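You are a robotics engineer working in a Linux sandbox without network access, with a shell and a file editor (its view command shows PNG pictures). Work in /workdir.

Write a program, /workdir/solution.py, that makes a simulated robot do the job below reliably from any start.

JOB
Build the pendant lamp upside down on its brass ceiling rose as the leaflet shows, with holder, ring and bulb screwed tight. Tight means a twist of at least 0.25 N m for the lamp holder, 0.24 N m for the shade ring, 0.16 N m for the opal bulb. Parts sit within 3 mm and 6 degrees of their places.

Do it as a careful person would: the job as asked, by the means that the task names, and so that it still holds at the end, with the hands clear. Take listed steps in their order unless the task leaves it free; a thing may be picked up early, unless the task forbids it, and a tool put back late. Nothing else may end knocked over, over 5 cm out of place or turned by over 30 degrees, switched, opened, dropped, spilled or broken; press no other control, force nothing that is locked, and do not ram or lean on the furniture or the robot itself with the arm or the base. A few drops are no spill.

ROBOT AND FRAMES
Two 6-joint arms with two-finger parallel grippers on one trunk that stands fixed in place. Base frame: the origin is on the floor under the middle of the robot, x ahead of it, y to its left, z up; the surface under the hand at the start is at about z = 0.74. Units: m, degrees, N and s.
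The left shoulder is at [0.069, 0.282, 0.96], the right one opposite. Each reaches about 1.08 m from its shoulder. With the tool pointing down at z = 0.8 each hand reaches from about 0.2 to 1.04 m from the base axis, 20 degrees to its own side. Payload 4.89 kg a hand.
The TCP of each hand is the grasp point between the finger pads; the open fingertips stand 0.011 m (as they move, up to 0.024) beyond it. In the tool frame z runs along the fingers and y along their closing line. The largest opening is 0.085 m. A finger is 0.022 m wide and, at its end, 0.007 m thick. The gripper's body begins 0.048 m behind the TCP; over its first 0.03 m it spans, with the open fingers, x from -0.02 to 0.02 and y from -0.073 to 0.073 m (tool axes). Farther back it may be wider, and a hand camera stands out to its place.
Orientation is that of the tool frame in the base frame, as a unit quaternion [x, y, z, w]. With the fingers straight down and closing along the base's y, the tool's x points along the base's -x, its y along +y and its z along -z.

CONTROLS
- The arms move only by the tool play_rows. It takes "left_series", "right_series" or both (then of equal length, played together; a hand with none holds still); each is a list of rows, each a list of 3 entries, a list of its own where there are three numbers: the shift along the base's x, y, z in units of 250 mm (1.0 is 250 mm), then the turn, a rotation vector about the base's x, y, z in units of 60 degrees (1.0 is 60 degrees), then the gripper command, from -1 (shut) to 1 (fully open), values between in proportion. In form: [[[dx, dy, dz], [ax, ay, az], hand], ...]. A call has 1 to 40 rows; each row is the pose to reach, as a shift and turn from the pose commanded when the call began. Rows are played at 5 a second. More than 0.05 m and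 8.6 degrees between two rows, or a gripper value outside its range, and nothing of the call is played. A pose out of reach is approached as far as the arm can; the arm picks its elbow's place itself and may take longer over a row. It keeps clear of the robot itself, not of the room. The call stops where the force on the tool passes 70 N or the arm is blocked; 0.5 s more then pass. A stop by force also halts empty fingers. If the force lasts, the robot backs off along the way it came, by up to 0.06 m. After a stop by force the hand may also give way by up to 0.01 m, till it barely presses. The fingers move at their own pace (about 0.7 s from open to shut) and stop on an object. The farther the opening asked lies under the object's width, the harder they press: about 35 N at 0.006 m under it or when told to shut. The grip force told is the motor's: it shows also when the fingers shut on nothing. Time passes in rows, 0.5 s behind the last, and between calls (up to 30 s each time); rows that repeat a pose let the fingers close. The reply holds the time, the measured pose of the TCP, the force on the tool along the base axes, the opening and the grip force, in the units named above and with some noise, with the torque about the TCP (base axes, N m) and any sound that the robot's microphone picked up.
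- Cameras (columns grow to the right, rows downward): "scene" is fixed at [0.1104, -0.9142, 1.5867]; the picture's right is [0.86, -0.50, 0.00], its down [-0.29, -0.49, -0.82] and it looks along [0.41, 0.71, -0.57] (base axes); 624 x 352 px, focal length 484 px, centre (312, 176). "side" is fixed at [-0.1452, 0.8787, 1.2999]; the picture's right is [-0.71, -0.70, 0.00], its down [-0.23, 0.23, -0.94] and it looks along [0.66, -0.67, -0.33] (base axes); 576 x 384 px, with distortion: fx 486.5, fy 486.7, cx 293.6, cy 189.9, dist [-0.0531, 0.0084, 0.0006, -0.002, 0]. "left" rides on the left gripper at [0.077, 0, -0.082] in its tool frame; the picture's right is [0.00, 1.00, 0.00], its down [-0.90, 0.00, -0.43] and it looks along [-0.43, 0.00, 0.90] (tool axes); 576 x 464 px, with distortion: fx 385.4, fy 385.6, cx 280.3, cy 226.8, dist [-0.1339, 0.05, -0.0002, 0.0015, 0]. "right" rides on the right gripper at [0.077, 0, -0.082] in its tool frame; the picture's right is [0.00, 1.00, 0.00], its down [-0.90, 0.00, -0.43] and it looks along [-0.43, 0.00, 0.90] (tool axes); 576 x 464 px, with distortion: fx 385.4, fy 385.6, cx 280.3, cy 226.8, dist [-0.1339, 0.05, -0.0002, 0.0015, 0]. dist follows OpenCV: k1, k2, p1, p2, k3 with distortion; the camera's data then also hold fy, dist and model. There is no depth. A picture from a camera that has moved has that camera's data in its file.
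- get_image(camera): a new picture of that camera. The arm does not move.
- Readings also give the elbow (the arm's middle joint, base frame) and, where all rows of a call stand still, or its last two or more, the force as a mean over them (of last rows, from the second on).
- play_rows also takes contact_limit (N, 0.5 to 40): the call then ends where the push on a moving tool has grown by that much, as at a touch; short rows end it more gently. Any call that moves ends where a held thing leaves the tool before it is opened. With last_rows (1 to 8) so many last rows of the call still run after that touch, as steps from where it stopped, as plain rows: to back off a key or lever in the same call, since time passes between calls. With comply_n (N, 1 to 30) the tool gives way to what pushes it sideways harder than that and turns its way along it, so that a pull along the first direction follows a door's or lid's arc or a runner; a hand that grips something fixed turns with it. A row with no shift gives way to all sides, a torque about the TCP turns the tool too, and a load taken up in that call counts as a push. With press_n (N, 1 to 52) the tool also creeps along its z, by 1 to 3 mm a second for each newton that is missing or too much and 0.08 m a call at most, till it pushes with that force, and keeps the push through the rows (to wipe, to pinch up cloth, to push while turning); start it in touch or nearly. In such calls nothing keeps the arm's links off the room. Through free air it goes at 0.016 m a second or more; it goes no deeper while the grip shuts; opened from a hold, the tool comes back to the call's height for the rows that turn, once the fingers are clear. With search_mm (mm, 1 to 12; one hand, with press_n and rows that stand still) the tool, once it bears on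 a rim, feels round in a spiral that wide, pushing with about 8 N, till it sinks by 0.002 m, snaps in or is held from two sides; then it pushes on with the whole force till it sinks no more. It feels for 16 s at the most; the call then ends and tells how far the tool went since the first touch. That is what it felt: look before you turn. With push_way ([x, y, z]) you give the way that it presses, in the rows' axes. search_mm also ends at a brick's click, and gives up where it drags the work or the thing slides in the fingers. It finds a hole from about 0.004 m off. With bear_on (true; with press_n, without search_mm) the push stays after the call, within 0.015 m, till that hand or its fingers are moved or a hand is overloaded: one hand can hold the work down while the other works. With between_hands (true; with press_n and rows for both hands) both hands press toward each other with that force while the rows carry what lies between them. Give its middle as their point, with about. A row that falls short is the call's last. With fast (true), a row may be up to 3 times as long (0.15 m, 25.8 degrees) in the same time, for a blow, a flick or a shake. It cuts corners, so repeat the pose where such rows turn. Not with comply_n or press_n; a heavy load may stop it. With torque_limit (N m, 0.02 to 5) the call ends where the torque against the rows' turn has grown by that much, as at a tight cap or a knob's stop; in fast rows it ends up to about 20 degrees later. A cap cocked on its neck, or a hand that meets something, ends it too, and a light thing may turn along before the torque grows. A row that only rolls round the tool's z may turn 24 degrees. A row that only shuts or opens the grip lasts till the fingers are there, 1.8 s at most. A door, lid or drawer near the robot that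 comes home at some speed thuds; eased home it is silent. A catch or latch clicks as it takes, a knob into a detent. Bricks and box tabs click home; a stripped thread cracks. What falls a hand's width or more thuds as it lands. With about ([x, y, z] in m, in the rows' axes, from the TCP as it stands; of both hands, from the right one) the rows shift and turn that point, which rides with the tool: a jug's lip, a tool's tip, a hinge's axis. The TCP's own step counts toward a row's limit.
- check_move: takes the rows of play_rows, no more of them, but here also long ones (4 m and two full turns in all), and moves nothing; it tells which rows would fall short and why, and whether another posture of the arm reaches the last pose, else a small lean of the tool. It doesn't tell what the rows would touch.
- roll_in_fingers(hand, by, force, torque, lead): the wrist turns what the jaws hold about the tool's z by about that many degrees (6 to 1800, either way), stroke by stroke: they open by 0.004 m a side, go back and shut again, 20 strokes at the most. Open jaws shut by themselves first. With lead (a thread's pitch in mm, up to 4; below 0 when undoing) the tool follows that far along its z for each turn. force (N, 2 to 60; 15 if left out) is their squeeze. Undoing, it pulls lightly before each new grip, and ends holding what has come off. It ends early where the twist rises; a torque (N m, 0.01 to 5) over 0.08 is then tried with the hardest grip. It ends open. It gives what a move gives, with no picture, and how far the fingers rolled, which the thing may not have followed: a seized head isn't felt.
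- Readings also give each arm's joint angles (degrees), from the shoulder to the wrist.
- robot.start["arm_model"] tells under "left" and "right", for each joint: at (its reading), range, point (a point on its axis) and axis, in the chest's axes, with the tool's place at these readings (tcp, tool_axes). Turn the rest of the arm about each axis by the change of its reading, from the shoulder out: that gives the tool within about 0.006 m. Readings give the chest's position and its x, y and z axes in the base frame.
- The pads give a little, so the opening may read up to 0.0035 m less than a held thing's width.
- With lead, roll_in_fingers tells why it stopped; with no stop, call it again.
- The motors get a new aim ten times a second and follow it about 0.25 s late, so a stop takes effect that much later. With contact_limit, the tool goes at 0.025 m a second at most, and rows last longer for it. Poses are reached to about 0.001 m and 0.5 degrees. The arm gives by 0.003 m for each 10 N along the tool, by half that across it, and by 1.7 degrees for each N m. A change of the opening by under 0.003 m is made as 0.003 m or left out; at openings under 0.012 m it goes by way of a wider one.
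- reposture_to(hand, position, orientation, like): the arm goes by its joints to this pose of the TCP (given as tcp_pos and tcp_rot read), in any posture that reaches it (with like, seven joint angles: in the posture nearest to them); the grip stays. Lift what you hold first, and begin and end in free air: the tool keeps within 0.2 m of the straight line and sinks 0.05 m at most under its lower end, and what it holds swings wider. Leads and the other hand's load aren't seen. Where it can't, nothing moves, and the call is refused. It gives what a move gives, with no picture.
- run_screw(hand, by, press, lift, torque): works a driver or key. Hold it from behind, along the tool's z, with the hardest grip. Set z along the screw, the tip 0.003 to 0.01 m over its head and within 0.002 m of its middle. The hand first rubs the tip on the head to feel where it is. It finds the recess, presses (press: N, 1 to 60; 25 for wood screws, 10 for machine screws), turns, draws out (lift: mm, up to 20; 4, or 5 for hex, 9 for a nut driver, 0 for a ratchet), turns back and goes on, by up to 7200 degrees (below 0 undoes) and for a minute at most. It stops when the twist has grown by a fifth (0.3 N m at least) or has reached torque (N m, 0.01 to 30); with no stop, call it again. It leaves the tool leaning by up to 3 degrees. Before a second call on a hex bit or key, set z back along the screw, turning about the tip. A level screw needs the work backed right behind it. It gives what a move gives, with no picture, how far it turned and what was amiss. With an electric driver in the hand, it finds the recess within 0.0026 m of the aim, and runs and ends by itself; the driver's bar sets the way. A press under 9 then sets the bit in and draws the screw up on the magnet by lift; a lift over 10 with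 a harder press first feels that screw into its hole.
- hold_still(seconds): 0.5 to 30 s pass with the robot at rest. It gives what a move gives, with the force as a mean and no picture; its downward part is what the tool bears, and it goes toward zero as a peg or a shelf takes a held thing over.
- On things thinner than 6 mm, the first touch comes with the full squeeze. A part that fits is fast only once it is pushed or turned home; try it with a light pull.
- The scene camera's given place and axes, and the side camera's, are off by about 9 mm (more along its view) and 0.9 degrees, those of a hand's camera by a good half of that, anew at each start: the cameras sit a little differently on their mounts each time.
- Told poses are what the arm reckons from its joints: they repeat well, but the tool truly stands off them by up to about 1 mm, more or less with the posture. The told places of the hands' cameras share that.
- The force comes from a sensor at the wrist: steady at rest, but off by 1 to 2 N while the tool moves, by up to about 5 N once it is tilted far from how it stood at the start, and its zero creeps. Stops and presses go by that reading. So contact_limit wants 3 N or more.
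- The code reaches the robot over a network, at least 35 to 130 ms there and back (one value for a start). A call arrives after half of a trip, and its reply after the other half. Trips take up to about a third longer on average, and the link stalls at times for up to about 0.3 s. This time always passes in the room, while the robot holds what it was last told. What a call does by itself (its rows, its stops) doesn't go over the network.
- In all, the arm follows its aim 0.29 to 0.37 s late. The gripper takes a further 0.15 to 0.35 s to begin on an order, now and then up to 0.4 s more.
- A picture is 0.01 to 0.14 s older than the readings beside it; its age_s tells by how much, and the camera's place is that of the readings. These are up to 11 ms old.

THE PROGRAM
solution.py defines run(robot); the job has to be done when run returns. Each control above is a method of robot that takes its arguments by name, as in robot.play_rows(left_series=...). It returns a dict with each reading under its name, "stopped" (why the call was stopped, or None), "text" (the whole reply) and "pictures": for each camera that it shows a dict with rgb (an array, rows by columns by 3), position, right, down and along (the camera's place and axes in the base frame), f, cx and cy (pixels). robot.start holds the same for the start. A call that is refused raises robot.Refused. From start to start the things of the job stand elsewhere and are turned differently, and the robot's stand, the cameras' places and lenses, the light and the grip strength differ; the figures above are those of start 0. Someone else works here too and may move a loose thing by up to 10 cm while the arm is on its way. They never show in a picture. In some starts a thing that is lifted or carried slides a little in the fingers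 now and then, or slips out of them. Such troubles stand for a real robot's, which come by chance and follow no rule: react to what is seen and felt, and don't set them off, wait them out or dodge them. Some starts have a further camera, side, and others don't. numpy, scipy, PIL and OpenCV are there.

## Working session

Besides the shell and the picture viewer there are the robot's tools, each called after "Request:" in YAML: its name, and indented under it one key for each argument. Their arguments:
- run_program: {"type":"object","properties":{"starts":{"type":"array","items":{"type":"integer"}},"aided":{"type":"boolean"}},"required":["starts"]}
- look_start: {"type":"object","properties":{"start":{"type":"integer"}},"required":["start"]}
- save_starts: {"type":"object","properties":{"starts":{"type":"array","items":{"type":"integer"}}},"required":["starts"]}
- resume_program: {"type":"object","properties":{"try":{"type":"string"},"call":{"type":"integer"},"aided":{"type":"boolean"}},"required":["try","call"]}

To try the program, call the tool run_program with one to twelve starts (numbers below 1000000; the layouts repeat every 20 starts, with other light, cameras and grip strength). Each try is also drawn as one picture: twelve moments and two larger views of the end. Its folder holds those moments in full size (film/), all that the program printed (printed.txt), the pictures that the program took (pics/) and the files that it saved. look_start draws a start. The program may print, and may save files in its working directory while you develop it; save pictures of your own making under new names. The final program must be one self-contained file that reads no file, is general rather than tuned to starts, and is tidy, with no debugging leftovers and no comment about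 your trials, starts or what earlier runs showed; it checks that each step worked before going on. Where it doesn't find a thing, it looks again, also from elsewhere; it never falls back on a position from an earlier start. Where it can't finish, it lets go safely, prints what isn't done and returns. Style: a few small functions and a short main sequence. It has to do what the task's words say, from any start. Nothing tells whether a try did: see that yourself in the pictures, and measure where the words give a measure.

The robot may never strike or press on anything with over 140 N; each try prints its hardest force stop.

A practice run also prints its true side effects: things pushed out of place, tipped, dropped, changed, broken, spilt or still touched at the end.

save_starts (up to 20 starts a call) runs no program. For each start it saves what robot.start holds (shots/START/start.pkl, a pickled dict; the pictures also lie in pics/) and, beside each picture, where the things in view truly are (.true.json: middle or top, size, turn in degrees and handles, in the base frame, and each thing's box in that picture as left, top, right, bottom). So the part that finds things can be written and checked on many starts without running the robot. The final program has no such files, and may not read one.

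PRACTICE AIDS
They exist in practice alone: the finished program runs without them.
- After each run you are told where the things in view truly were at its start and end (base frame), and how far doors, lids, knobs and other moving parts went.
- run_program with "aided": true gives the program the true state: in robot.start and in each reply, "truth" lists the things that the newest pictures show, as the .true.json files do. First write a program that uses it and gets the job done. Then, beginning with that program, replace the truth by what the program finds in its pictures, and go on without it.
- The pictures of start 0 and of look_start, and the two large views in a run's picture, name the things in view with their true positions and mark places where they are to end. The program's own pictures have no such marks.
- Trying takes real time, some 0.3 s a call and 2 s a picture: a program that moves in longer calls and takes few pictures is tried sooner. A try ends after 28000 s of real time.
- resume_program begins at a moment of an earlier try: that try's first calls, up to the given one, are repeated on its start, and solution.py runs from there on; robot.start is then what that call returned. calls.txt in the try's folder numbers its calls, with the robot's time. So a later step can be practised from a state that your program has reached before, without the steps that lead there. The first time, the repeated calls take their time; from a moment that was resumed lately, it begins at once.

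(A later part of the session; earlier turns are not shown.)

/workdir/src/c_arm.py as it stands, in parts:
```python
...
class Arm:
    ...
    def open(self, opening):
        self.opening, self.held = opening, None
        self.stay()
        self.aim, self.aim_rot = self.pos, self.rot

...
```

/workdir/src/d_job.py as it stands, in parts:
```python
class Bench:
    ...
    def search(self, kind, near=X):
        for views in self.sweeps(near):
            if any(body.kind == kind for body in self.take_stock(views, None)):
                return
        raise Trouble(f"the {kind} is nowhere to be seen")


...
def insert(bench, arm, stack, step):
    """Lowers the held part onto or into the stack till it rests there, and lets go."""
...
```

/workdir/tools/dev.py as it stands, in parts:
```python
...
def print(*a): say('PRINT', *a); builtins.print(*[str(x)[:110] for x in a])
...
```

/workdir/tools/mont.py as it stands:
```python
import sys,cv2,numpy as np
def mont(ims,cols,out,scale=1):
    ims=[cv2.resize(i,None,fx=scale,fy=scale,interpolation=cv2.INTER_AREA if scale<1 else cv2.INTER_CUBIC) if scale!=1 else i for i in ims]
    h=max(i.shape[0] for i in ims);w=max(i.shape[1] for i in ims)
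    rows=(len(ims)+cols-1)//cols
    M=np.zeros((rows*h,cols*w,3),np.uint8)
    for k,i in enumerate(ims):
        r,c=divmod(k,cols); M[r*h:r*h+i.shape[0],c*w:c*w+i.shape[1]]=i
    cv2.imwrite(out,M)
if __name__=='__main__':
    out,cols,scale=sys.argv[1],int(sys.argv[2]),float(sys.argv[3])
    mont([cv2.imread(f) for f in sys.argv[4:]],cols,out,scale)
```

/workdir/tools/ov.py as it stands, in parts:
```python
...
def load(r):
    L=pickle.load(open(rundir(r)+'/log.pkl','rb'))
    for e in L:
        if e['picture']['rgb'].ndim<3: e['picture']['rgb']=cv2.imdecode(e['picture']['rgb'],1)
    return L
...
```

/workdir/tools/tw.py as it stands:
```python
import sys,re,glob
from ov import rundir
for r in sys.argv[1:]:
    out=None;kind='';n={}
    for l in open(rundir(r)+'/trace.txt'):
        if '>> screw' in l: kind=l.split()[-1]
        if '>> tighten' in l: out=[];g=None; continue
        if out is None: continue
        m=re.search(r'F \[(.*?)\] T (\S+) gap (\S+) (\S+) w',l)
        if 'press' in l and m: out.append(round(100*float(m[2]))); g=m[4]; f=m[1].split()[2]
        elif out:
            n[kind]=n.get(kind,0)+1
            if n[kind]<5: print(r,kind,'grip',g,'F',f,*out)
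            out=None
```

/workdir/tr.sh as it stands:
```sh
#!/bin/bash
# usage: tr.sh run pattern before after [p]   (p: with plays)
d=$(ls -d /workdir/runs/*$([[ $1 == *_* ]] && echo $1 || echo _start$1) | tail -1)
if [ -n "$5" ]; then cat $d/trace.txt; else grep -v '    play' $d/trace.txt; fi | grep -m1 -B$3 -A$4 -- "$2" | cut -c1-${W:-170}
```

Request:
run_program:
  starts: [30,32,38,40,41,42,43,44,46,47,49]
  aided: true

```text
start 30: the program ran to its end; ended at 1041 s after 633 calls; force stops 0; side effects: none; picture: runs/021_start30/film.png
truly, at the start (base frame, m): brass ceiling rose middle [0.686, 0.088, 0.789], turned 104.0 degrees; brass collar middle [0.506, -0.005, 0.748], turned 53.0 degrees; walnut sleeve middle [0.552, 0.063, 0.757], turned -143.0 degrees; knurled spacer middle [0.611, 0.202, 0.747], turned -107.0 degrees; brass gallery middle [0.656, 0.308, 0.75], turned -65.0 degrees; shade gasket middle [0.761, 0.401, 0.757], turned -91.0 degrees; shade gasket middle [0.758, 0.309, 0.757], turned -91.0 degrees; green glass shade middle [0.746, -0.083, 0.764], turned -86.0 degrees; lamp holder middle [0.522, 0.363, 0.768], turned -7.0 degrees; shade ring middle [0.546, 0.275, 0.747], turned 107.0 degrees; opal bulb middle [0.593, -0.065, 0.76], turned -155.0 degrees; bulb holder middle [0.565, -0.16, 0.752], turned -90.0 degrees; gasket holder middle [0.76, 0.355, 0.747], turned -91.0 degrees
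truly, at the end (base frame, m): brass ceiling rose middle [0.684, 0.086, 0.789], turned 80.0 degrees; brass collar middle [0.683, 0.086, 0.77], turned 67.0 degrees; walnut sleeve middle [0.684, 0.086, 0.795], turned -157.0 degrees; knurled spacer middle [0.683, 0.086, 0.819], turned -137.0 degrees; brass gallery middle [0.684, 0.086, 0.836], turned -115.0 degrees; shade gasket middle [0.683, 0.086, 0.864], turned 175.0 degrees; shade gasket middle [0.683, 0.087, 0.856], turned -91.0 degrees; green glass shade middle [0.683, 0.086, 0.882], turned -94.0 degrees; lamp holder middle [0.684, 0.086, 0.857], turned -84.0 degrees; shade ring middle [0.684, 0.086, 0.873], turned 51.0 degrees; opal bulb middle [0.684, 0.086, 0.904], turned -161.0 degrees
Trouble: the fingers didn't get hold of the collar.
Trouble: the collar isn't on its seat.
The lamp is built.

start 32: the program ran to its end; ended at 1150 s after 709 calls; force stops 0; side effects: none; picture: runs/021_start32/film.png
truly, at the start (base frame, m): brass ceiling rose middle [0.812, -0.08, 0.789], turned -115.0 degrees; brass collar middle [0.551, 0.163, 0.748], turned -62.0 degrees; walnut sleeve middle [0.634, 0.024, 0.757], turned -57.0 degrees; knurled spacer middle [0.579, 0.224, 0.747], turned 92.0 degrees; brass gallery middle [0.642, -0.1, 0.75], turned 143.0 degrees; shade gasket middle [0.83, 0.207, 0.757], turned -112.0 degrees; shade gasket middle [0.796, 0.122, 0.757], turned -112.0 degrees; green glass shade middle [0.845, -0.362, 0.764], turned 62.0 degrees; lamp holder middle [0.547, -0.084, 0.768], turned 87.0 degrees; shade ring middle [0.662, 0.108, 0.747], turned 128.0 degrees; opal bulb middle [0.566, -0.215, 0.76], turned -93.0 degrees; bulb holder middle [0.615, -0.31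, 0.752], turned -90.0 degrees
truly, at the end (base frame, m): brass ceiling rose middle [0.771, -0.057, 0.789], turned 160.0 degrees; brass collar middle [0.77, -0.057, 0.77], turned -161.0 degrees; walnut sleeve middle [0.771, -0.057, 0.795], turned -152.0 degrees; knurled spacer middle [0.77, -0.057, 0.819], turned -23.0 degrees; brass gallery middle [0.771, -0.057, 0.836], turned 64.0 degrees; shade gasket middle [0.77, -0.057, 0.864], turned 147.0 degrees; shade gasket middle [0.771, -0.058, 0.856], turned -160.0 degrees; green glass shade middle [0.77, -0.057, 0.882], turned -6.0 degrees; lamp holder middle [0.771, -0.057, 0.857], turned -9.0 degrees; shade ring middle [0.771, -0.057, 0.873], turned 30.0 degrees; opal bulb middle [0.771, -0.057, 0.904], turned 148.0 degrees; bulb holder middle [0.614, -0.31, 0.752], turned -90.0 degrees
Trouble: the left arm stopped in row 4 (left hand): the held thing left the tool; the commanded pose is now th
The lamp is built.

start 38: the program ran to its end; ended at 1364 s after 871 calls; force stops 0; side effects: none; picture: runs/021_start38/film.png
truly, at the start (base frame, m): brass ceiling rose middle [0.844, -0.083, 0.789], turned -42.0 degrees; brass collar middle [0.677, -0.173, 0.748], turned -130.0 degrees; walnut sleeve middle [0.83, 0.133, 0.757], turned 56.0 degrees; knurled spacer middle [0.758, 0.201, 0.747], turned -138.0 degrees; brass gallery middle [0.705, -0.076, 0.75], turned 64.0 degrees; shade gasket middle [0.934, 0.158, 0.757], turned -93.0 degrees; shade gasket middle [0.929, 0.067, 0.757], turned -93.0 degrees; green glass shade middle [0.875, -0.337, 0.764], turned 11.0 degrees; lamp holder middle [0.793, 0.059, 0.768], turned 28.0 degrees; shade ring middle [0.611, -0.088, 0.747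], turned 135.0 degrees; opal bulb middle [0.687, -0.518, 0.761], turned -176.0 degrees; bulb holder middle [0.665, -0.36, 0.752], turned -90.0 degrees
truly, at the end (base frame, m): brass ceiling rose middle [0.793, -0.031, 0.789], turned -146.0 degrees; brass collar middle [0.793, -0.031, 0.77], turned 129.0 degrees; walnut sleeve middle [0.793, -0.03, 0.795], turned -85.0 degrees; knurled spacer middle [0.794, -0.03, 0.819], turned 96.0 degrees; brass gallery middle [0.794, -0.03, 0.836], turned -38.0 degrees; shade gasket middle [0.793, -0.031, 0.864], turned -162.0 degrees; shade gasket middle [0.793, -0.031, 0.856], turned 38.0 degrees; green glass shade middle [0.793, -0.03, 0.882], turned -53.0 degrees; lamp holder middle [0.793, -0.031, 0.857], turned -121.0 degrees; shade ring middle [0.793, -0.031, 0.873], turned 55.0 degrees; opal bulb middle [0.793, -0.031, 0.904], turned -178.0 degrees; bulb holder middle [0.664, -0.36, 0.752], turned -90.0 degrees
Trouble: the gasket can't be lined up.
The lamp is built.

start 40: the program ran to its end; ended at 1102 s after 648 calls; force stops 0; side effects: none; picture: runs/021_start40/film.png
truly, at the start (base frame, m): brass ceiling rose middle [0.707, -0.062, 0.789], turned -17.0 degrees; brass collar middle [0.547, 0.011, 0.748], turned 63.0 degrees; walnut sleeve middle [0.785, 0.295, 0.757], turned -116.0 degrees; knurled spacer middle [0.641, 0.339, 0.747], turned -71.0 degrees; brass gallery middle [0.633, 0.101, 0.75], turned -91.0 degrees; shade gasket middle [0.793, 0.187, 0.757], turned -110.0 degrees; shade gasket middle [0.761, 0.101, 0.757], turned -110.0 degrees; green glass shade middle [0.734, -0.273, 0.764], turned -11.0 degrees; lamp holder middle [0.59, 0.266, 0.768], turned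 88.0 degrees; shade ring middle [0.532, 0.115, 0.747], turned -116.0 degrees; opal bulb middle [0.535, -0.22, 0.761], turned -105.0 degrees; bulb holder middle [0.565, -0.31, 0.752], turned -90.0 degrees
truly, at the end (base frame, m): brass ceiling rose middle [0.698, -0.035, 0.789], turned -100.0 degrees; brass collar middle [0.698, -0.034, 0.77], turned -42.0 degrees; walnut sleeve middle [0.699, -0.035, 0.795], turned 135.0 degrees; knurled spacer middle [0.698, -0.035, 0.819], turned 179.0 degrees; brass gallery middle [0.699, -0.034, 0.836], turned 170.0 degrees; shade gasket middle [0.698, -0.035, 0.864], turned 172.0 degrees; shade gasket middle [0.698, -0.034, 0.856], turned 154.0 degrees; green glass shade middle [0.699, -0.033, 0.882], turned -88.0 degrees; lamp holder middle [0.698, -0.035, 0.857], turned -45.0 degrees; shade ring middle [0.698, -0.035, 0.873], turned 127.0 degrees; opal bulb middle [0.698, -0.035, 0.904], turned -179.0 degrees; bulb holder middle [0.565, -0.311, 0.752], turned -90.0 degrees
Trouble: the left arm stopped in row 6 (left hand): the held thing left the tool; the commanded pose is now th
The lamp is built.

start 41: the program ran to its end; ended at 1081 s after 669 calls; force stops 0; side effects: none; picture: runs/021_start41/film.png
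truly, at the start (base frame, m): brass ceiling rose middle [0.748, 0.065, 0.789], turned 67.0 degrees; brass collar middle [0.709, 0.181, 0.748], turned 116.0 degrees; walnut sleeve middle [0.577, 0.1, 0.757], turned -1.0 degrees; knurled spacer middle [0.967, 0.188, 0.747], turned 82.0 degrees; brass gallery middle [0.875, 0.101, 0.75], turned 177.0 degrees; shade gasket middle [0.832, 0.311, 0.757], turned -79.0 degrees; shade gasket middle [0.85, 0.221, 0.757], turned -79.0 degrees; green glass shade middle [0.863, -0.184, 0.764], turned -56.0 degrees; lamp holder middle [0.706, 0.28, 0.768], turned -166.0 degrees; shade ring middle [0.608, -0.118, 0.747], turned -9.0 degrees; opal bulb middle [0.677, -0.164, 0.761], turned 158.0 degrees; bulb holder middle [0.665, -0.26, 0.752], turned -90.0 degrees
truly, at the end (base frame, m): brass ceiling rose middle [0.745, 0.062, 0.789], turned -39.0 degrees; brass collar middle [0.745, 0.062, 0.77], turned 21.0 degrees; walnut sleeve middle [0.745, 0.062, 0.795], turned -104.0 degrees; knurled spacer middle [0.744, 0.062, 0.819], turned -16.0 degrees; brass gallery middle [0.745, 0.062, 0.836], turned 63.0 degrees; shade gasket middle [0.745, 0.061, 0.864], turned -152.0 degrees; shade gasket middle [0.746, 0.062, 0.856], turned -165.0 degrees; green glass shade middle [0.743, 0.062, 0.882], turned -151.0 degrees; lamp holder middle [0.745, 0.062, 0.857], turned 49.0 degrees; shade ring middle [0.745, 0.062, 0.873], turned -96.0 degrees; opal bulb middle [0.745, 0.062, 0.904], turned 154.0 degrees; bulb holder middle [0.664, -0.26, 0.752], turned -90.0 degrees
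Trouble: the left arm stopped in row 5 (left hand): the held thing left the tool; the commanded pose is now th
The lamp is built.

start 42: the program ran to its end; ended at 1144 s after 659 calls; force stops 0; side effects: none; picture: runs/021_start42/film.png
truly, at the start (base frame, m): brass ceiling rose middle [0.674, -0.086, 0.789], turned 144.0 degrees; brass collar middle [0.61, 0.134, 0.748], turned -145.0 degrees; walnut sleeve middle [0.76, 0.263, 0.757], turned -13.0 degrees; knurled spacer middle [0.711, 0.205, 0.747], turned 9.0 degrees; brass gallery middle [0.769, 0.402, 0.75], turned -70.0 degrees; shade gasket middle [0.884, 0.228, 0.757], turned -88.0 degrees; shade gasket middle [0.887, 0.136, 0.757], turned -88.0 degrees; green glass shade middle [0.834, -0.35, 0.764], turned 135.0 degrees; lamp holder middle [0.767, 0.07, 0.768], turned 41.0 degrees; shade ring middle [0.865, 0.019, 0.747], turned -170.0 degrees; opal bulb middle [0.835, -0.104, 0.761], turned -4.0 degrees; bulb holder middle [0.665, -0.26, 0.752], turned -90.0 degrees
truly, at the end (base frame, m): brass ceiling rose middle [0.673, -0.088, 0.789], turned 115.0 degrees; brass collar middle [0.674, -0.088, 0.77], turned 171.0 degrees; walnut sleeve middle [0.673, -0.088, 0.795], turned -82.0 degrees; knurled spacer middle [0.673, -0.088, 0.819], turned -38.0 degrees; brass gallery middle [0.673, -0.088, 0.836], turned -118.0 degrees; shade gasket middle [0.674, -0.089, 0.864], turned -122.0 degrees; shade gasket middle [0.674, -0.089, 0.856], turned -102.0 degrees; green glass shade middle [0.673, -0.089, 0.882], turned 112.0 degrees; lamp holder middle [0.673, -0.088, 0.857], turned -17.0 degrees; shade ring middle [0.673, -0.088, 0.873], turned 135.0 degrees;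 opal bulb middle [0.673, -0.088, 0.904], turned 129.0 degrees; bulb holder middle [0.664, -0.26, 0.752], turned -90.0 degrees
Trouble: the fingers didn't get hold of the gallery.
The lamp is built.

start 43: the program ran to its end; ended at 1061 s after 658 calls; force stops 0; side effects: none; picture: runs/021_start43/film.png
truly, at the start (base frame, m): brass ceiling rose middle [0.744, 0.062, 0.789], turned -100.0 degrees; brass collar middle [0.868, 0.211, 0.748], turned 37.0 degrees; walnut sleeve middle [0.754, 0.272, 0.757], turned 164.0 degrees; knurled spacer middle [0.607, 0.228, 0.747], turned 69.0 degrees; brass gallery middle [0.919, 0.026, 0.75], turned -158.0 degrees; shade gasket middle [0.911, 0.392, 0.757], turned -105.0 degrees; shade gasket middle [0.887, 0.303, 0.757], turned -105.0 degrees; green glass shade middle [0.808, -0.246, 0.764], turned 176.0 degrees; lamp holder middle [0.672, 0.387, 0.768], turned -110.0 degrees; shade ring middle [0.607, 0.002, 0.747], turned -55.0 degrees; opal bulb middle [0.679, -0.275, 0.761], turned 1.0 degrees; bulb holder middle [0.665, -0.16, 0.752], turned -90.0 degrees
truly, at the end (base frame, m): brass ceiling rose middle [0.735, 0.067, 0.789], turned 156.0 degrees; brass collar middle [0.735, 0.067, 0.77], turned -117.0 degrees; walnut sleeve middle [0.735, 0.068, 0.795], turned 34.0 degrees; knurled spacer middle [0.735, 0.067, 0.819], turned -57.0 degrees; brass gallery middle [0.735, 0.068, 0.836], turned 50.0 degrees; shade gasket middle [0.734, 0.067, 0.864], turned 94.0 degrees; shade gasket middle [0.735, 0.067, 0.856], turned 96.0 degrees; green glass shade middle [0.734, 0.068, 0.882], turned 85.0 degrees; lamp holder middle [0.735, 0.067, 0.857], turned 91.0 degrees; shade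 ring middle [0.735, 0.067, 0.873], turned 175.0 degrees; opal bulb middle [0.735, 0.067, 0.904], turned 120.0 degrees
Trouble: the left arm stopped in row 4 (left hand): the held thing left the tool; the commanded pose is now th
The lamp is built.

start 44: the program ran to its end; ended at 1012 s after 654 calls; force stops 0; side effects: none; picture: runs/021_start44/film.png
truly, at the start (base frame, m): brass ceiling rose middle [0.8, 0.097, 0.789], turned 76.0 degrees; brass collar middle [0.916, -0.001, 0.748], turned -107.0 degrees; walnut sleeve middle [0.97, 0.313, 0.757], turned 48.0 degrees; knurled spacer middle [0.636, 0.323, 0.747], turned -32.0 degrees; brass gallery middle [0.683, 0.237, 0.75], turned 3.0 degrees; shade gasket middle [0.888, 0.347, 0.757], turned -96.0 degrees; shade gasket middle [0.879, 0.256, 0.757], turned -96.0 degrees; green glass shade middle [0.809, -0.168, 0.764], turned 87.0 degrees; lamp holder middle [0.59, 0.193, 0.768], turned -175.0 degrees; shade ring middle [0.923, 0.159, 0.747], turned 62.0 degrees; opal bulb middle [0.642, 0.026, 0.76], turned 68.0 degrees; bulb holder middle [0.665, -0.21, 0.752], turned -90.0 degrees
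truly, at the end (base frame, m): brass ceiling rose middle [0.775, 0.059, 0.789], turned -7.0 degrees; brass collar middle [0.776, 0.059, 0.77], turned 169.0 degrees; walnut sleeve middle [0.776, 0.059, 0.795], turned -56.0 degrees; knurled spacer middle [0.776, 0.059, 0.819], turned -136.0 degrees; brass gallery middle [0.775, 0.059, 0.836], turned -102.0 degrees; shade gasket middle [0.775, 0.06, 0.864], turned 138.0 degrees; shade gasket middle [0.775, 0.06, 0.856], turned 146.0 degrees; green glass shade middle [0.774, 0.059, 0.882], turned 27.0 degrees; lamp holder middle [0.775, 0.059, 0.857], turned 79.0 degrees; shade ring middle [0.775, 0.059, 0.873], turned -16.0 degrees; opal bulb middle [0.775, 0.059, 0.904], turned 171.0 degrees
The lamp is built.

start 46: the program ran to its end; ended at 1355 s after 886 calls; force stops 0; side effects: none; picture: runs/021_start46/film.png
truly, at the start (base frame, m): brass ceiling rose middle [0.629, 0.155, 0.789], turned 27.0 degrees; brass collar middle [0.748, 0.434, 0.748], turned -142.0 degrees; walnut sleeve middle [0.895, 0.422, 0.757], turned -107.0 degrees; knurled spacer middle [0.66, 0.324, 0.747], turned -87.0 degrees; brass gallery middle [0.771, 0.247, 0.75], turned 165.0 degrees; shade gasket middle [0.878, 0.282, 0.757], turned -89.0 degrees; shade gasket middle [0.88, 0.19, 0.757], turned -89.0 degrees; green glass shade middle [0.803, 0.033, 0.764], turned 93.0 degrees; lamp holder middle [0.783, 0.354, 0.768], turned -103.0 degrees; shade ring middle [0.904, -0.161, 0.747], turned 23.0 degrees; opal bulb middle [0.644, -0.048, 0.761], turned 174.0 degrees; bulb holder middle [0.665, -0.21, 0.752], turned -90.0 degrees
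truly, at the end (base frame, m): brass ceiling rose middle [0.628, 0.156, 0.789], turned -89.0 degrees; brass collar middle [0.628, 0.156, 0.77], turned 107.0 degrees; walnut sleeve middle [0.629, 0.156, 0.795], turned 121.0 degrees; knurled spacer middle [0.628, 0.156, 0.819], turned 151.0 degrees; brass gallery middle [0.629, 0.156, 0.836], turned 66.0 degrees; shade gasket middle [0.628, 0.157, 0.864], turned -180.0 degrees; shade gasket middle [0.628, 0.157, 0.856], turned 170.0 degrees; green glass shade middle [0.628, 0.157, 0.882], turned -38.0 degrees; lamp holder middle [0.628, 0.156, 0.857], turned 111.0 degrees; shade ring middle [0.628, 0.156, 0.873], turned -84.0 degrees; opal bulb middle [0.628, 0.156, 0.904], turned -152.0 degrees
Trouble: the left arm stopped in row 5 (left hand): the held thing left the tool; the commanded pose is now th
Trouble: the left arm stopped in row 5 (left hand): the held thing left the tool; the commanded pose is now th
Trouble: the ring doesn't get tight.
The lamp is built.

start 47: the program ran to its end; ended at 948 s after 596 calls; force stops 0; side effects: none; picture: runs/021_start47/film.png
truly, at the start (base frame, m): brass ceiling rose middle [0.783, -0.021, 0.789], turned 144.0 degrees; brass collar middle [0.75, 0.327, 0.748], turned 106.0 degrees; walnut sleeve middle [0.638, -0.133, 0.757], turned -72.0 degrees; knurled spacer middle [0.646, 0.223, 0.747], turned -91.0 degrees; brass gallery middle [0.594, 0.048, 0.75], turned -102.0 degrees; shade gasket middle [0.782, 0.216, 0.757], turned -76.0 degrees; shade gasket middle [0.804, 0.127, 0.757], turned -76.0 degrees; green glass shade middle [0.744, -0.286, 0.764], turned -72.0 degrees; lamp holder middle [0.536, 0.2, 0.768], turned 40.0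 degrees; shade ring middle [0.577, -0.411, 0.747], turned 119.0 degrees; opal bulb middle [0.545, -0.121, 0.761], turned 155.0 degrees; bulb holder middle [0.565, -0.31, 0.752], turned -90.0 degrees
truly, at the end (base frame, m): brass ceiling rose middle [0.785, -0.027, 0.789], turned 119.0 degrees; brass collar middle [0.785, -0.027, 0.77], turned 68.0 degrees; walnut sleeve middle [0.785, -0.027, 0.795], turned -92.0 degrees; knurled spacer middle [0.785, -0.027, 0.819], turned -137.0 degrees; brass gallery middle [0.785, -0.027, 0.836], turned -119.0 degrees; shade gasket middle [0.786, -0.026, 0.864], turned -104.0 degrees; shade gasket middle [0.786, -0.027, 0.856], turned -106.0 degrees; green glass shade middle [0.785, -0.027, 0.882], turned -78.0 degrees; lamp holder middle [0.785, -0.027, 0.857], turned -9.0 degrees; shade ring middle [0.785, -0.027, 0.873], turned 132.0 degrees; opal bulb middle [0.785, -0.027, 0.904], turned -172.0 degrees; bulb holder middle [0.565, -0.31, 0.752], turned -90.0 degrees
The lamp is built.

start 49: the program ran to its end; ended at 973 s after 600 calls; force stops 0; side effects: none; picture: runs/021_start49/film.png
truly, at the start (base frame, m): brass ceiling rose middle [0.844, 0.04, 0.789], turned -80.0 degrees; brass collar middle [0.74, 0.065, 0.748], turned -88.0 degrees; walnut sleeve middle [0.907, 0.153, 0.757], turned 52.0 degrees; knurled spacer middle [0.894, 0.332, 0.747], turned 36.0 degrees; brass gallery middle [0.71, -0.01, 0.75], turned -29.0 degrees; shade gasket middle [0.714, 0.323, 0.757], turned -89.0 degrees; shade gasket middle [0.716, 0.231, 0.757], turned -89.0 degrees; green glass shade middle [0.831, -0.164, 0.764], turned -91.0 degrees; lamp holder middle [0.642, 0.419, 0.768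], turned 179.0 degrees; shade ring middle [0.601, -0.003, 0.747], turned 83.0 degrees; opal bulb middle [0.702, -0.182, 0.76], turned 32.0 degrees; gasket holder middle [0.715, 0.277, 0.747], turned -89.0 degrees; bulb holder middle [0.615, -0.21, 0.752], turned -90.0 degrees
truly, at the end (base frame, m): brass ceiling rose middle [0.832, 0.081, 0.789], turned -162.0 degrees; brass collar middle [0.833, 0.081, 0.77], turned -169.0 degrees; walnut sleeve middle [0.832, 0.082, 0.795], turned -35.0 degrees; knurled spacer middle [0.833, 0.081, 0.819], turned -68.0 degrees; brass gallery middle [0.832, 0.082, 0.836], turned -102.0 degrees; shade gasket middle [0.833, 0.081, 0.864], turned -151.0 degrees; shade gasket middle [0.834, 0.082, 0.856], turned -144.0 degrees; green glass shade middle [0.832, 0.083, 0.882], turned 163.0 degrees; lamp holder middle [0.832, 0.081, 0.857], turned 44.0 degrees; shade ring middle [0.832, 0.081, 0.873], turned 1.0 degrees; opal bulb middle [0.832, 0.081, 0.904], turned 165.0 degrees; bulb holder middle [0.615, -0.211, 0.752], turned -90.0 degrees
The lamp is built.
```

```bash
cd /workdir && W=200 ./tr.sh 021_start30 "PRINT" 5 0 p; ./tr.sh 021_start30 "PRINT" 0 62 | grep -v look; echo; W=200 ./tr.sh 021_start42 "PRINT" 4 0 p;  ./tr.sh 021_start42 "PRINT" 3 24 | grep -v "look\|follow\|measure"
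```

```text
127     play 69  l [506.5  -5.6 791. ] tilt 0.3 F [ 0.4 -0.3  0.4] T 0.0 gap 52.1 0.1 w 1.3  
128     play 70  l [506.5  -5.4 791. ] tilt 0.3 F [ 0.2 -0.3  0.6] T -0.01 gap 52.1 0.1 w 1.2  
130     play 71 conta=4 l [506.3  -5.6 770.6] tilt 0.3 F [ 0.6 -0.2 -0.2] T 0.02 gap 52.1 0.0 w 1.3  
132     play 72  l [506.2  -5.6 770.5] tilt 0.3 F [ 0.2  0.2 -0.2] T 0.02 gap 0.0 21.5 w 1.2  
133     play 73  l [506.2  -5.6 770.5] tilt 0.3 F [ 0.6  0.4 -0.1] T 0.02 gap 0.0 21.2 w 1.2  
133 PRINT Trouble: the fingers didn't get hold of the collar.
133 PRINT Trouble: the fingers didn't get hold of the collar.
133 >> free_hands
135 >> fit_part collar
140   follow True <rose [685.8  87.4   0. ] s0.00>
140   measure None None
142   follow True <rose [685.7  87.3   0. ] s0.00>
142   measure None None
145   follow True <rose [685.7  87.3   0. ] s0.00>
145   measure <collar [685.8  88.   17.6] s0.42> 1.0
149   follow True <rose [685.7  87.4   0. ] s0.00>
149   measure None None
151   follow True <rose [685.6  87.3   0. ] s0.00>
151   measure None None
154   follow True <rose [685.7  87.3   0. ] s0.00>
154   measure None None
154 PRINT Trouble: the collar isn't on its seat.
154 >> free_hands
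156 >> fit_part collar
160   follow True <rose [686.1  87.6   0. ] s0.00>
160   measure None None
163   follow True <rose [686.   87.5   0. ] s0.00>
163   measure None None
165   follow True <rose [686.   87.5   0. ] s0.00>
165   measure None None
165 >> pick collar
165   plan <collar [506.4  -5.2   0. ] s0.84> left [ 0.5064 -0.0052  0.7707] [-60.   0.   0.] [  0.505 -28.845]
170   recognise <collar [506.4  -5.2   0. ] s0.84> None None
182   plan <collar [556.   12.8   0. ] s0.87> left [0.556  0.0128 0.7707] [-60.   0.   0.] [  0.53 -32.57]
193   recognise <collar [556.   12.8   0. ] s0.87> <collar [556.   12.8   0. ] s0.86> 0.99
203 >> insert left collar
207   hold <collar [686.7  88.4 113.3] ax [ 0.007 -0.012  1.   ] s0.83> <collar [  -0.4    0.1 -708.6] ax [-0.012 -0.009 -1.   ] s0.00>
207   follow True <rose [685.9  87.6   0. ] s0.00>
222   follow True <rose [685.9  87.4   0. ] s0.00>
222   measure <collar [685.5  87.   22.3] s0.68> 1.0
222 >> fit_part sleeve
222 >> pick sleeve
222   plan <sleeve [551.7  63.2   0. ] s0.98> left [0.5517 0.0632 0.7754] [-30.   0.   0.] [ 0.496 -6.67 ]
227   recognise <sleeve [551.7  63.2   0. ] s0.98> <sleeve [551.9  62.8   0. ] s0.96> 0.95
239 >> insert left sleeve
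243   hold <sleeve [685.9  87.8 113.4] ax [-0.009  0.002  1.   ] s0.98> <sleeve [  -1.     0.  -703.9] ax [ 0.002 -0.001 -1.   ] s0.00>
243   follow True <rose [685.8  87.6   0. ] s0.00>
254   follow True <rose [685.8  87.6   0. ] s0.00>
254   measure <sleeve [685.6  87.5  37.8] s0.89> 0.95
254 >> fit_part spacer

297     play 164  l [767.8 400.1 794.9] tilt 0.1 F [ 0.1  0.3 -0.2] T -0.01 gap 74.5 0.0 w 5.4  
300     play 165 conta=4 l [767.5 400.2 764. ] tilt 0.1 F [0.  0.1 0. ] T -0.01 gap 74.5 0.3 w 5.4  
302     play 166  l [767.5 400.2 764.1] tilt 0.1 F [ 0.3 -0.3 -0.2] T -0.01 gap 0.0 24.1 w 5.4  
303     play 167  l [767.5 400.2 764.1] tilt 0.1 F [ 0.3 -0.3 -0.3] T -0.02 gap 0.0 24.0 w 5.4  
303 PRINT Trouble: the fingers didn't get hold of the gallery.
284   plan <gallery [769.1 403.2   0. ] s0.83> left [0.7691 0.4032 0.7642] [15.  0.  0.] [0.598 5.547]
293   recognise <gallery [769.1 403.2   0. ] s0.83> <gallery [767.7 400.8   0. ] s0.92> 0.95
303 PRINT Trouble: the fingers didn't get hold of the gallery.
303 >> free_hands
306 >> fit_part gallery
320 >> pick gallery
320   plan <gallery [767.7 400.8   0. ] s0.92> left [0.7677 0.4008 0.7642] [-15.   0.   0.] [  0.597 -24.278]
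333   recognise <gallery [767.7 400.8   0. ] s0.92> None None
343   plan <gallery [723.5 371.9   0. ] s0.82> left [0.7235 0.3719 0.7642] [-15.   0.   0.] [  0.554 -22.391]
350   recognise <gallery [723.5 371.9   0. ] s0.82> <gallery [723.2 370.6   0. ] s0.90> 0.98
363 >> insert left gallery
369   hold <gallery [676.4 -84.7 113.8] ax [-0.004 -0.006  1.   ] s0.88> <gallery [  -0.1   -0.1 -716. ] ax [ 0.004  0.005 -1.   ] s0.00>
```

```bash
cd /workdir && ./tr.sh 021_start38 "PRINT" 24 0 ; echo;  ./tr.sh 021_start46 "screw ring" 0 110 | grep -v "look\|follow" | awk '{printf "%s; ", $0}' | sed 's/  */ /g' | cut -c1-2500
```

```text
540 >> fit_part gasket
540 >> pick gasket
540   plan <gasket [929.9  67.8  14.5] ax [-0.006 -0.003  1.   ] s0.95> left [0.9114 0.0529 0.7772] [-45.  -6.   0.] [  0.795 -30.557]
551   look 44
551   recognise <gasket [929.9  67.8  14.5] ax [-0.006 -0.003  1.   ] s0.95> <gasket [929.2  67.2  14.8] ax [-0.003  0.002  1.   ] s0.96> 0.78
562 >> insert left gasket
566   look 45
566   hold <gasket [803.1 -39.3 159.7] ax [0.003 0.01  1.   ] s0.00> <gasket [   1.    23.8 -714.6] ax [-0.109  0.009 -0.994] s0.00>
566   follow True <rose [803.2 -39.4   0. ] s0.00>
572   look 46
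572   hold <gasket [803.4 -39.1 159.2] ax [0.005 0.005 1.   ] s0.00> <gasket [   1.    23.8 -714.6] ax [-0.109  0.009 -0.994] s0.00>
572   follow True <rose [802.3 -38.4   0. ] s0.00>
579   look 47
579   hold <gasket [802.6 -38.3 159.8] ax [-0.001  0.005  1.   ] s0.00> <gasket [   1.    23.8 -714.6] ax [-0.109  0.009 -0.994] s0.00>
579   follow True <rose [803.1 -39.1   0. ] s0.00>
590   look 48
590   hold <gasket [802.8 -38.7 159.7] ax [ 0.008 -0.004  1.   ] s0.00> <gasket [   1.    23.8 -714.6] ax [-0.109  0.009 -0.994] s0.00>
590   follow True <rose [802.9 -39.7   0. ] s0.00>
597   look 49
597   hold <gasket [802.8 -39.3 159.4] ax [0.001 0.007 1.   ] s0.00> <gasket [   1.    23.8 -714.6] ax [-0.109  0.009 -0.994] s0.00>
597   follow True <rose [802.9 -39.2   0. ] s0.00>
603   look 50
603   hold <gasket [802.4 -39.  159.8] ax [0.004 0.004 1.   ] s0.00> <gasket [   1.    23.8 -714.6] ax [-0.109  0.009 -0.994] s0.00>
603   follow True <rose [802.1 -38.6   0. ] s0.00>
603 PRINT Trouble: the gasket can't be lined up.

709 >> screw ring; 724 measure <ring [627.9 155. 135.2] s0.74> 0.59; 753 measure <ring [627.9 154.3 132.7] s0.79> 0.74; 784 measure <ring [628.3 153.5 130.1] s0.72> 0.77; 813 measure <ring [627.3 152.4 128.6] s0.73> 0.82; 844 measure <ring [626.4 151.4 126.2] s0.65> 0.88; 866 measure <ring [624.1 149.2 125.4] s0.70> 0.99; 866 >> tighten left; 886 measure <ring [624.1 149.1 125.5] s0.77> 0.99; 886 >> tighten left; 904 measure <ring [624.3 148.9 125.5] s0.76> 1.0; 904 >> tighten left; 926 measure <ring [624.7 149. 125.5] s0.73> 1.0; 926 >> tighten left; 950 measure <ring [624.9 149.4 125.3] s0.74> 1.0; 950 >> tighten left; 970 measure <ring [625.2 149.1 125.2] s0.78> 1.0; 970 >> tighten left; 990 measure <ring [625.4 149. 125.6] s0.79> 0.99; 990 >> tighten left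; 1010 measure <ring [625.4 148.9 125.6] s0.78> 1.0; 1010 >> tighten left; 1028 measure <ring [626. 148.8 125.2] s0.79> 0.97; 1028 >> tighten left; 1046 PRINT Trouble: the ring doesn't get tight.; 1046 >> free_hands; 1048 >> fit_part ring; 1051 measure <ring [626.6 148.8 125.4] s0.71> 0.99; 1051 >> screw ring; 1058 measure <ring [626. 148.4 124.9] s0.66> 0.8; 1077 measure <ring [626.1 147.8 125.4] s0.78> 0.98; 1077 >> tighten left; 1099 measure <ring [626.7 147.7 125.3] s0.77> 0.99; 1099 >> tighten left; 1124 measure <ring [628.2 147.4 125.2] s0.75> 0.94; 1124 >> tighten left; 1142 measure <ring [628.5 147.3 125.4] s0.80> 0.98; 1142 >> fit_part bulb; 1142 >> stand_bulb; 1142 plan <bulb [ 672.2 -273.5 12.8] ax [-0.115 0.969 0.218] s0.55> right [ 0.6657 -0.2184 0.7703] [97. 40. 0.] [ 0.576 72.845]; 1152 recognise <bulb [ 672.2 -273.5 12.8] ax [-0.115 0.969 0.218] s0.55> None None; 1163 plan <bulb [ 664.7 -209.9 4. ] s1.00> right [ 0.6647 -0.2099 0.8001] [0. 0. 0.] [ 0.532 -7.159]; 1168 recognise <bulb [ 664.7 -209.9 4. ] s1.00> <bulb [ 664. -209.7 4. ] s0.80> 0.97; 1168 >> pick bulb; 1168 plan <bulb [ 664. -209.7 4. ] s0.80> right [ 0.664 -0.2097 0.8001] [0. 0. 0.] [ 0.532 -7.184]; 1170 recognise <bulb [ 664. -209.7 4. ] s0.80> <bulb [ 663.9 -209.9 4. ] s0.76> 0.96; 1182 >> insert right bulb; 1188 hold <bulb [628.5 147.9 178.8] ax [-0.019 0.006 1. ] s0.78> <bulb [ -1. -0.8 -683.2] ax [ 0.002 0.018 -1. ] s0.00>; 1190 hold <bulb [627.9 146.3 160.3] ax [-0.003 -0. 1. ] s0.82> <bulb [ -1.1 -0.7 -683.3] ax [ 0.004 0.018 -1. ] s0.00>; 1197 >> screw bulb; 1214 measure <bulb [628.3 147. 136.9] s0.93> 0.7; 1244 measure <bulb [628.1 148.1 133.4] s0.95> 0.28; 1274 measure <bulb [629. 151.5 130.3] s0.96> 0.63; 
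```

```bash
cd /workdir && python3 tools/tw.py 021_start46 | cut -c1-170; grep -A12 "tighten left" runs/021_start46/trace.txt | grep play | sed -n 30,34p | cut -c1-150; python3 tools/ov.py 021_start38 1 2 45 47; python3 - <<'E'
import sys; sys.path.insert(0,'/workdir/tools')
from ov import *
L=load('021_start38'); print([t for t in L[45]['truth'] if t['name']=='shade gasket'])
E
W=150 ./tr.sh 021_start38 "insert left gasket" 5 3 p
```

```text
021_start46 holder grip 24.8 F 15.7 15 16 20 23 28 26 26 37 38
021_start46 ring grip 22.4 F 7.5 18 15 4 -4
021_start46 ring grip 22.3 F 7.7 16 17 9 1
021_start46 ring grip 23.1 F 8.7 24 26 20 16 5
021_start46 ring grip 25.2 F 9.7 29 27 26 30 31 33 27
021_start46 bulb grip 18.3 F 10.2 15 20 25 28
896     play 568 press=8.0 l [624.1 148.6 891.6] tilt 0.2 F [-1.4 -0.3  9.7] T 0.16 gap 52.0 25.0 w 56.2  
897     play 569 press=9.0 l [624.  148.7 890.6] tilt 0.2 F [-1.   0.2  6.5] T 0.17 gap 52.0 24.6 w 52.3  
898     play 570 press=10.0 l [624.3 148.7 889.3] tilt 0.2 F [0.5 1.1 5.9] T 0.09 gap 51.5 24.2 w 47.9  
900     play 571 press=11.0 l [624.4 148.7 888.1] tilt 0.1 F [-1.2  1.2  7.7] T 0.01 gap 50.8 22.3 w 43.8  
900     play 572  l [624.4 148.7 888.1] tilt 0.2 F [-1.1  0.4  5. ] T 0.0 gap 50.8 22.0 w 43.7  
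[{'name': 'shade gasket', 'centre': [0.934, 0.158, 0.757], 'size': [0.056, 0.053, 0.004], 'yaw': -93.0, 'tilt': 0, 'foot_top_z': [0.755, 0.759]}, {'name': 'shade gasket', 'centre': [0.799, -0.038, 0.904], 'size': [0.056, 0.053, 0.004], 'yaw': -66.0, 'tilt': 13, 'foot_top_z': [0.895, 0.913]}]
555     play 355  l [910.5  51.2 793.7] tilt 6.5 F [ 0.5 -0.2 -0.5] T 0.0 gap 19.2 0.1 w -30.5  
557     play 356 conta=4 l [910.9  51.4 779.9] tilt 6.5 F [-0.4 -0.2  0.2] T 0.01 gap 19.2 0.0 w -30.5 stop 6 (left): the force on the tool changed by
558     play 357  l [910.9  51.5 780. ] tilt 6.5 F [ 0.   0.  -0.2] T 0.01 gap 6.3 21.2 w -30.5  
560     play 358  l [910.9  51.5 780. ] tilt 6.5 F [-0.1  0.   0. ] T 0.01 gap 6.3 21.1 w -30.5  
562     play 359  l [910.8  51.4 840. ] tilt 6.5 F [-0.1  0.3 -0.7] T -0.01 gap 6.3 21.1 w -30.5  
562 >> insert left gasket
563     play 360  l [891.4  60.3 939.3] tilt 6.4 F [ 0.3  0.4 -0.8] T -0.01 gap 6.3 21.1 w -30.8  
565     play 361  l [789.4 -58.5 939.9] tilt 6.4 F [ 0.7  0.1 -0.7] T 0.0 gap 6.3 21.2 w -5.5  
566     play 362  l [789.7 -59.  925.1] tilt 6.4 F [ 0.5  0.  -0.5] T 0.01 gap 6.3 21.2 w -5.6  
```

View /workdir/tmp/a.png

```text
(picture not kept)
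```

```bash
cd /workdir && cat > tools/tw.py <<'E'
import sys,re,glob
for r in sys.argv[1:]:
  for f in sorted(glob.glob(f'/workdir/runs/{r}/trace.txt')):
    kind=None; rows=None; out=[]
    for l in open(f):
        if '>> screw' in l: kind=l.split()[-1]
        if '>> tighten' in l: rows=[]; out.append((kind,rows)); idle=0
        if 'look' in l: rows=None
        m=re.search(r'\[ *\S+ +\S+ +(\S+) *\] tilt.*F \[ *\S+ +\S+ +(\S+) *\] T (\S+) gap (\S+) (\S+)',l)
        if rows is not None and m:
            z,F,T,gap,sq=map(float,m.groups())
            if 'press=' in l: rows.append((z,F,T-idle,gap,sq))
            elif sq<3 and not rows: idle=T
    for k,R in out:
        if R: print(f.split('/')[-2][4:],k,'grip',R[0][4],'dz %.1f'%(R[-1][0]-R[0][0]),' '.join(f'{T*100:.0f}/{F:.0f}' for z,F,T,g,s in R))
E
python3 tools/tw.py 021_start46; python3 tools/tw.py '02[01]_*' | grep ring | grep -v start46 | cut -c1-140
```

```text
start46 holder grip 24.5 dz -2.4 15/9 16/9 20/11 23/11 28/11 26/10 26/12 37/14 38/16
start46 ring grip 25.0 dz -3.5 18/8 15/7 4/8 -4/8
start46 ring grip 25.0 dz -3.5 15/10 16/6 8/6 0/8
start46 ring grip 24.4 dz -5.3 22/8 24/5 18/8 14/7 3/9
start46 ring grip 25.2 dz -5.8 27/8 25/8 24/9 28/8 29/10 31/9 25/10
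start46 ring grip 24.8 dz -4.0 15/9 14/7 0/7 -2/8
start46 ring grip 25.2 dz -3.6 21/7 16/6 6/8 -5/8
start46 ring grip 25.1 dz -3.4 19/10 22/6 13/7 1/7
start46 ring grip 24.3 dz -3.7 24/8 20/7 10/9 8/7
start46 ring grip 24.7 dz -3.6 21/10 25/7 19/7 10/9
start46 ring grip 23.6 dz -3.6 28/9 30/8 27/8 28/11 36/12 30/13 31/12 35/11
start46 ring grip 24.3 dz -5.6 31/8 34/9 24/9 32/10 29/10 31/10 30/12 29/13
start46 ring grip 25.1 dz -0.3 29/7 29/9 36/9
start46 bulb grip 18.7 dz -0.2 15/9 20/8 25/11 28/10
start30 ring grip 26.4 dz -1.1 -5/9 22/8 22/10 34/10 34/13 35/12 37/14
start31 ring grip 26.6 dz -3.3 14/8 10/6 4/8 29/9 33/11 33/13 40/13
start31 ring grip 26.8 dz -0.4 36/10 25/8 34/10 38/10
start33 ring grip 25.9 dz -4.2 10/9 20/7 13/8 -6/10 13/9 20/12 27/14 33/14
start33 ring grip 25.5 dz -0.6 31/10 32/9 33/10 20/11 34/12 41/12
start34 ring grip 24.0 dz -3.2 10/7 6/7 -3/7 28/11
start34 ring grip 24.5 dz -3.9 12/9 5/8 -1/7 23/9
start34 ring grip 24.6 dz -4.1 17/8 14/6 4/7 -3/8
start34 ring grip 24.7 dz -3.8 21/7 17/6 8/8 -2/8
start34 ring grip 24.7 dz -3.8 20/9 21/6 13/7 5/9
start34 ring grip 24.9 dz -3.9 26/9 24/7 20/7 12/9
start34 ring grip 24.9 dz -0.8 30/9 26/9 33/8
start35 ring grip 20.2 dz -5.4 5/11 12/10 20/10 20/12 21/11 31/12 36/13 30/12 28/12
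start35 ring grip 20.9 dz -0.2 30/9 31/9 35/10
start36 ring grip 29.7 dz -4.7 22/9 24/9 16/9 25/10 17/9 2/11 5/13
start36 ring grip 30.0 dz -0.1 20/7 26/8 31/11 27/11 38/12
start37 ring grip 25.2 dz -2.6 15/8 10/7 1/9 25/10 28/12 35/12 41/13
start39 ring grip 40.5 dz -0.7 20/10 27/8 29/10 35/10 36/12 38/12
start30 ring grip 28.3 dz -0.2 10/12 18/9 20/10 27/10 29/13 35/12 40/14
start32 ring grip 31.9 dz -4.1 23/10 25/7 24/8 16/9 14/10 7/10
start32 ring grip 31.2 dz -0.3 28/11 25/8 36/11 29/11 36/12
start38 ring grip 21.4 dz -4.2 7/9 10/10 18/9 21/10 24/12 33/12 34/14 28/11
start38 ring grip 21.6 dz -5.7 33/10 31/8 32/8 30/9 30/9 32/9
start38 ring grip 21.6 dz -4.3 15/8 13/7 4/8 1/8
start38 ring grip 21.7 dz -4.6 22/6 15/6 10/6 -2/8
start38 ring grip 21.7 dz -2.9 21/8 19/6 12/7
start38 ring grip 21.0 dz -4.6 21/9 22/7 13/7 7/8
start38 ring grip 22.1 dz -4.0 27/8 26/6 23/7 11/6
start38 ring grip 22.3 dz -0.5 31/9 31/9
start40 ring grip 38.1 dz -3.6 17/12 18/8 25/10 22/12 34/12 28/12 16/13 -3/12 35/15 41/17
start41 ring grip 35.0 dz -4.8 12/9 22/10 26/9 26/10 34/12 35/12 35/12 26/13 17/12
start41 ring grip 34.6 dz -4.2 35/12 30/9 30/9 17/8 10/9 2/10
start41 ring grip 34.7 dz -0.3 29/9 31/9 33/10 34/12
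start42 ring grip 31.3 dz -2.1 11/9 -3/8 20/10 23/10 29/11 32/14 34/14 43/13
start43 ring grip 32.6 dz -5.6 20/12 22/10 27/11 33/11 35/12 17/12 33/11 22/12 13/12
start43 ring grip 31.4 dz -4.1 33/8 26/7 24/9 12/8 -8/11 33/11 38/13
start43 ring grip 31.9 dz 0.0 32/7 35/9
start44 ring grip 23.7 dz -4.3 18/10 19/8 10/8 2/8 22/10
start44 ring grip 23.8 dz -5.3 30/9 27/8 24/8 22/8 17/11 14/9
start44 ring grip 23.5 dz -1.0 26/9 26/9 30/12 29/12 29/10 29/13 32/13 37/14
start47 ring grip 42.5 dz -0.5 12/6 23/11 24/11 34/11 33/12 33/14 36/14 37/13
start49 ring grip 37.6 dz -0.7 24/11 30/9 33/11 35/10 30/13 33/12 39/14
```

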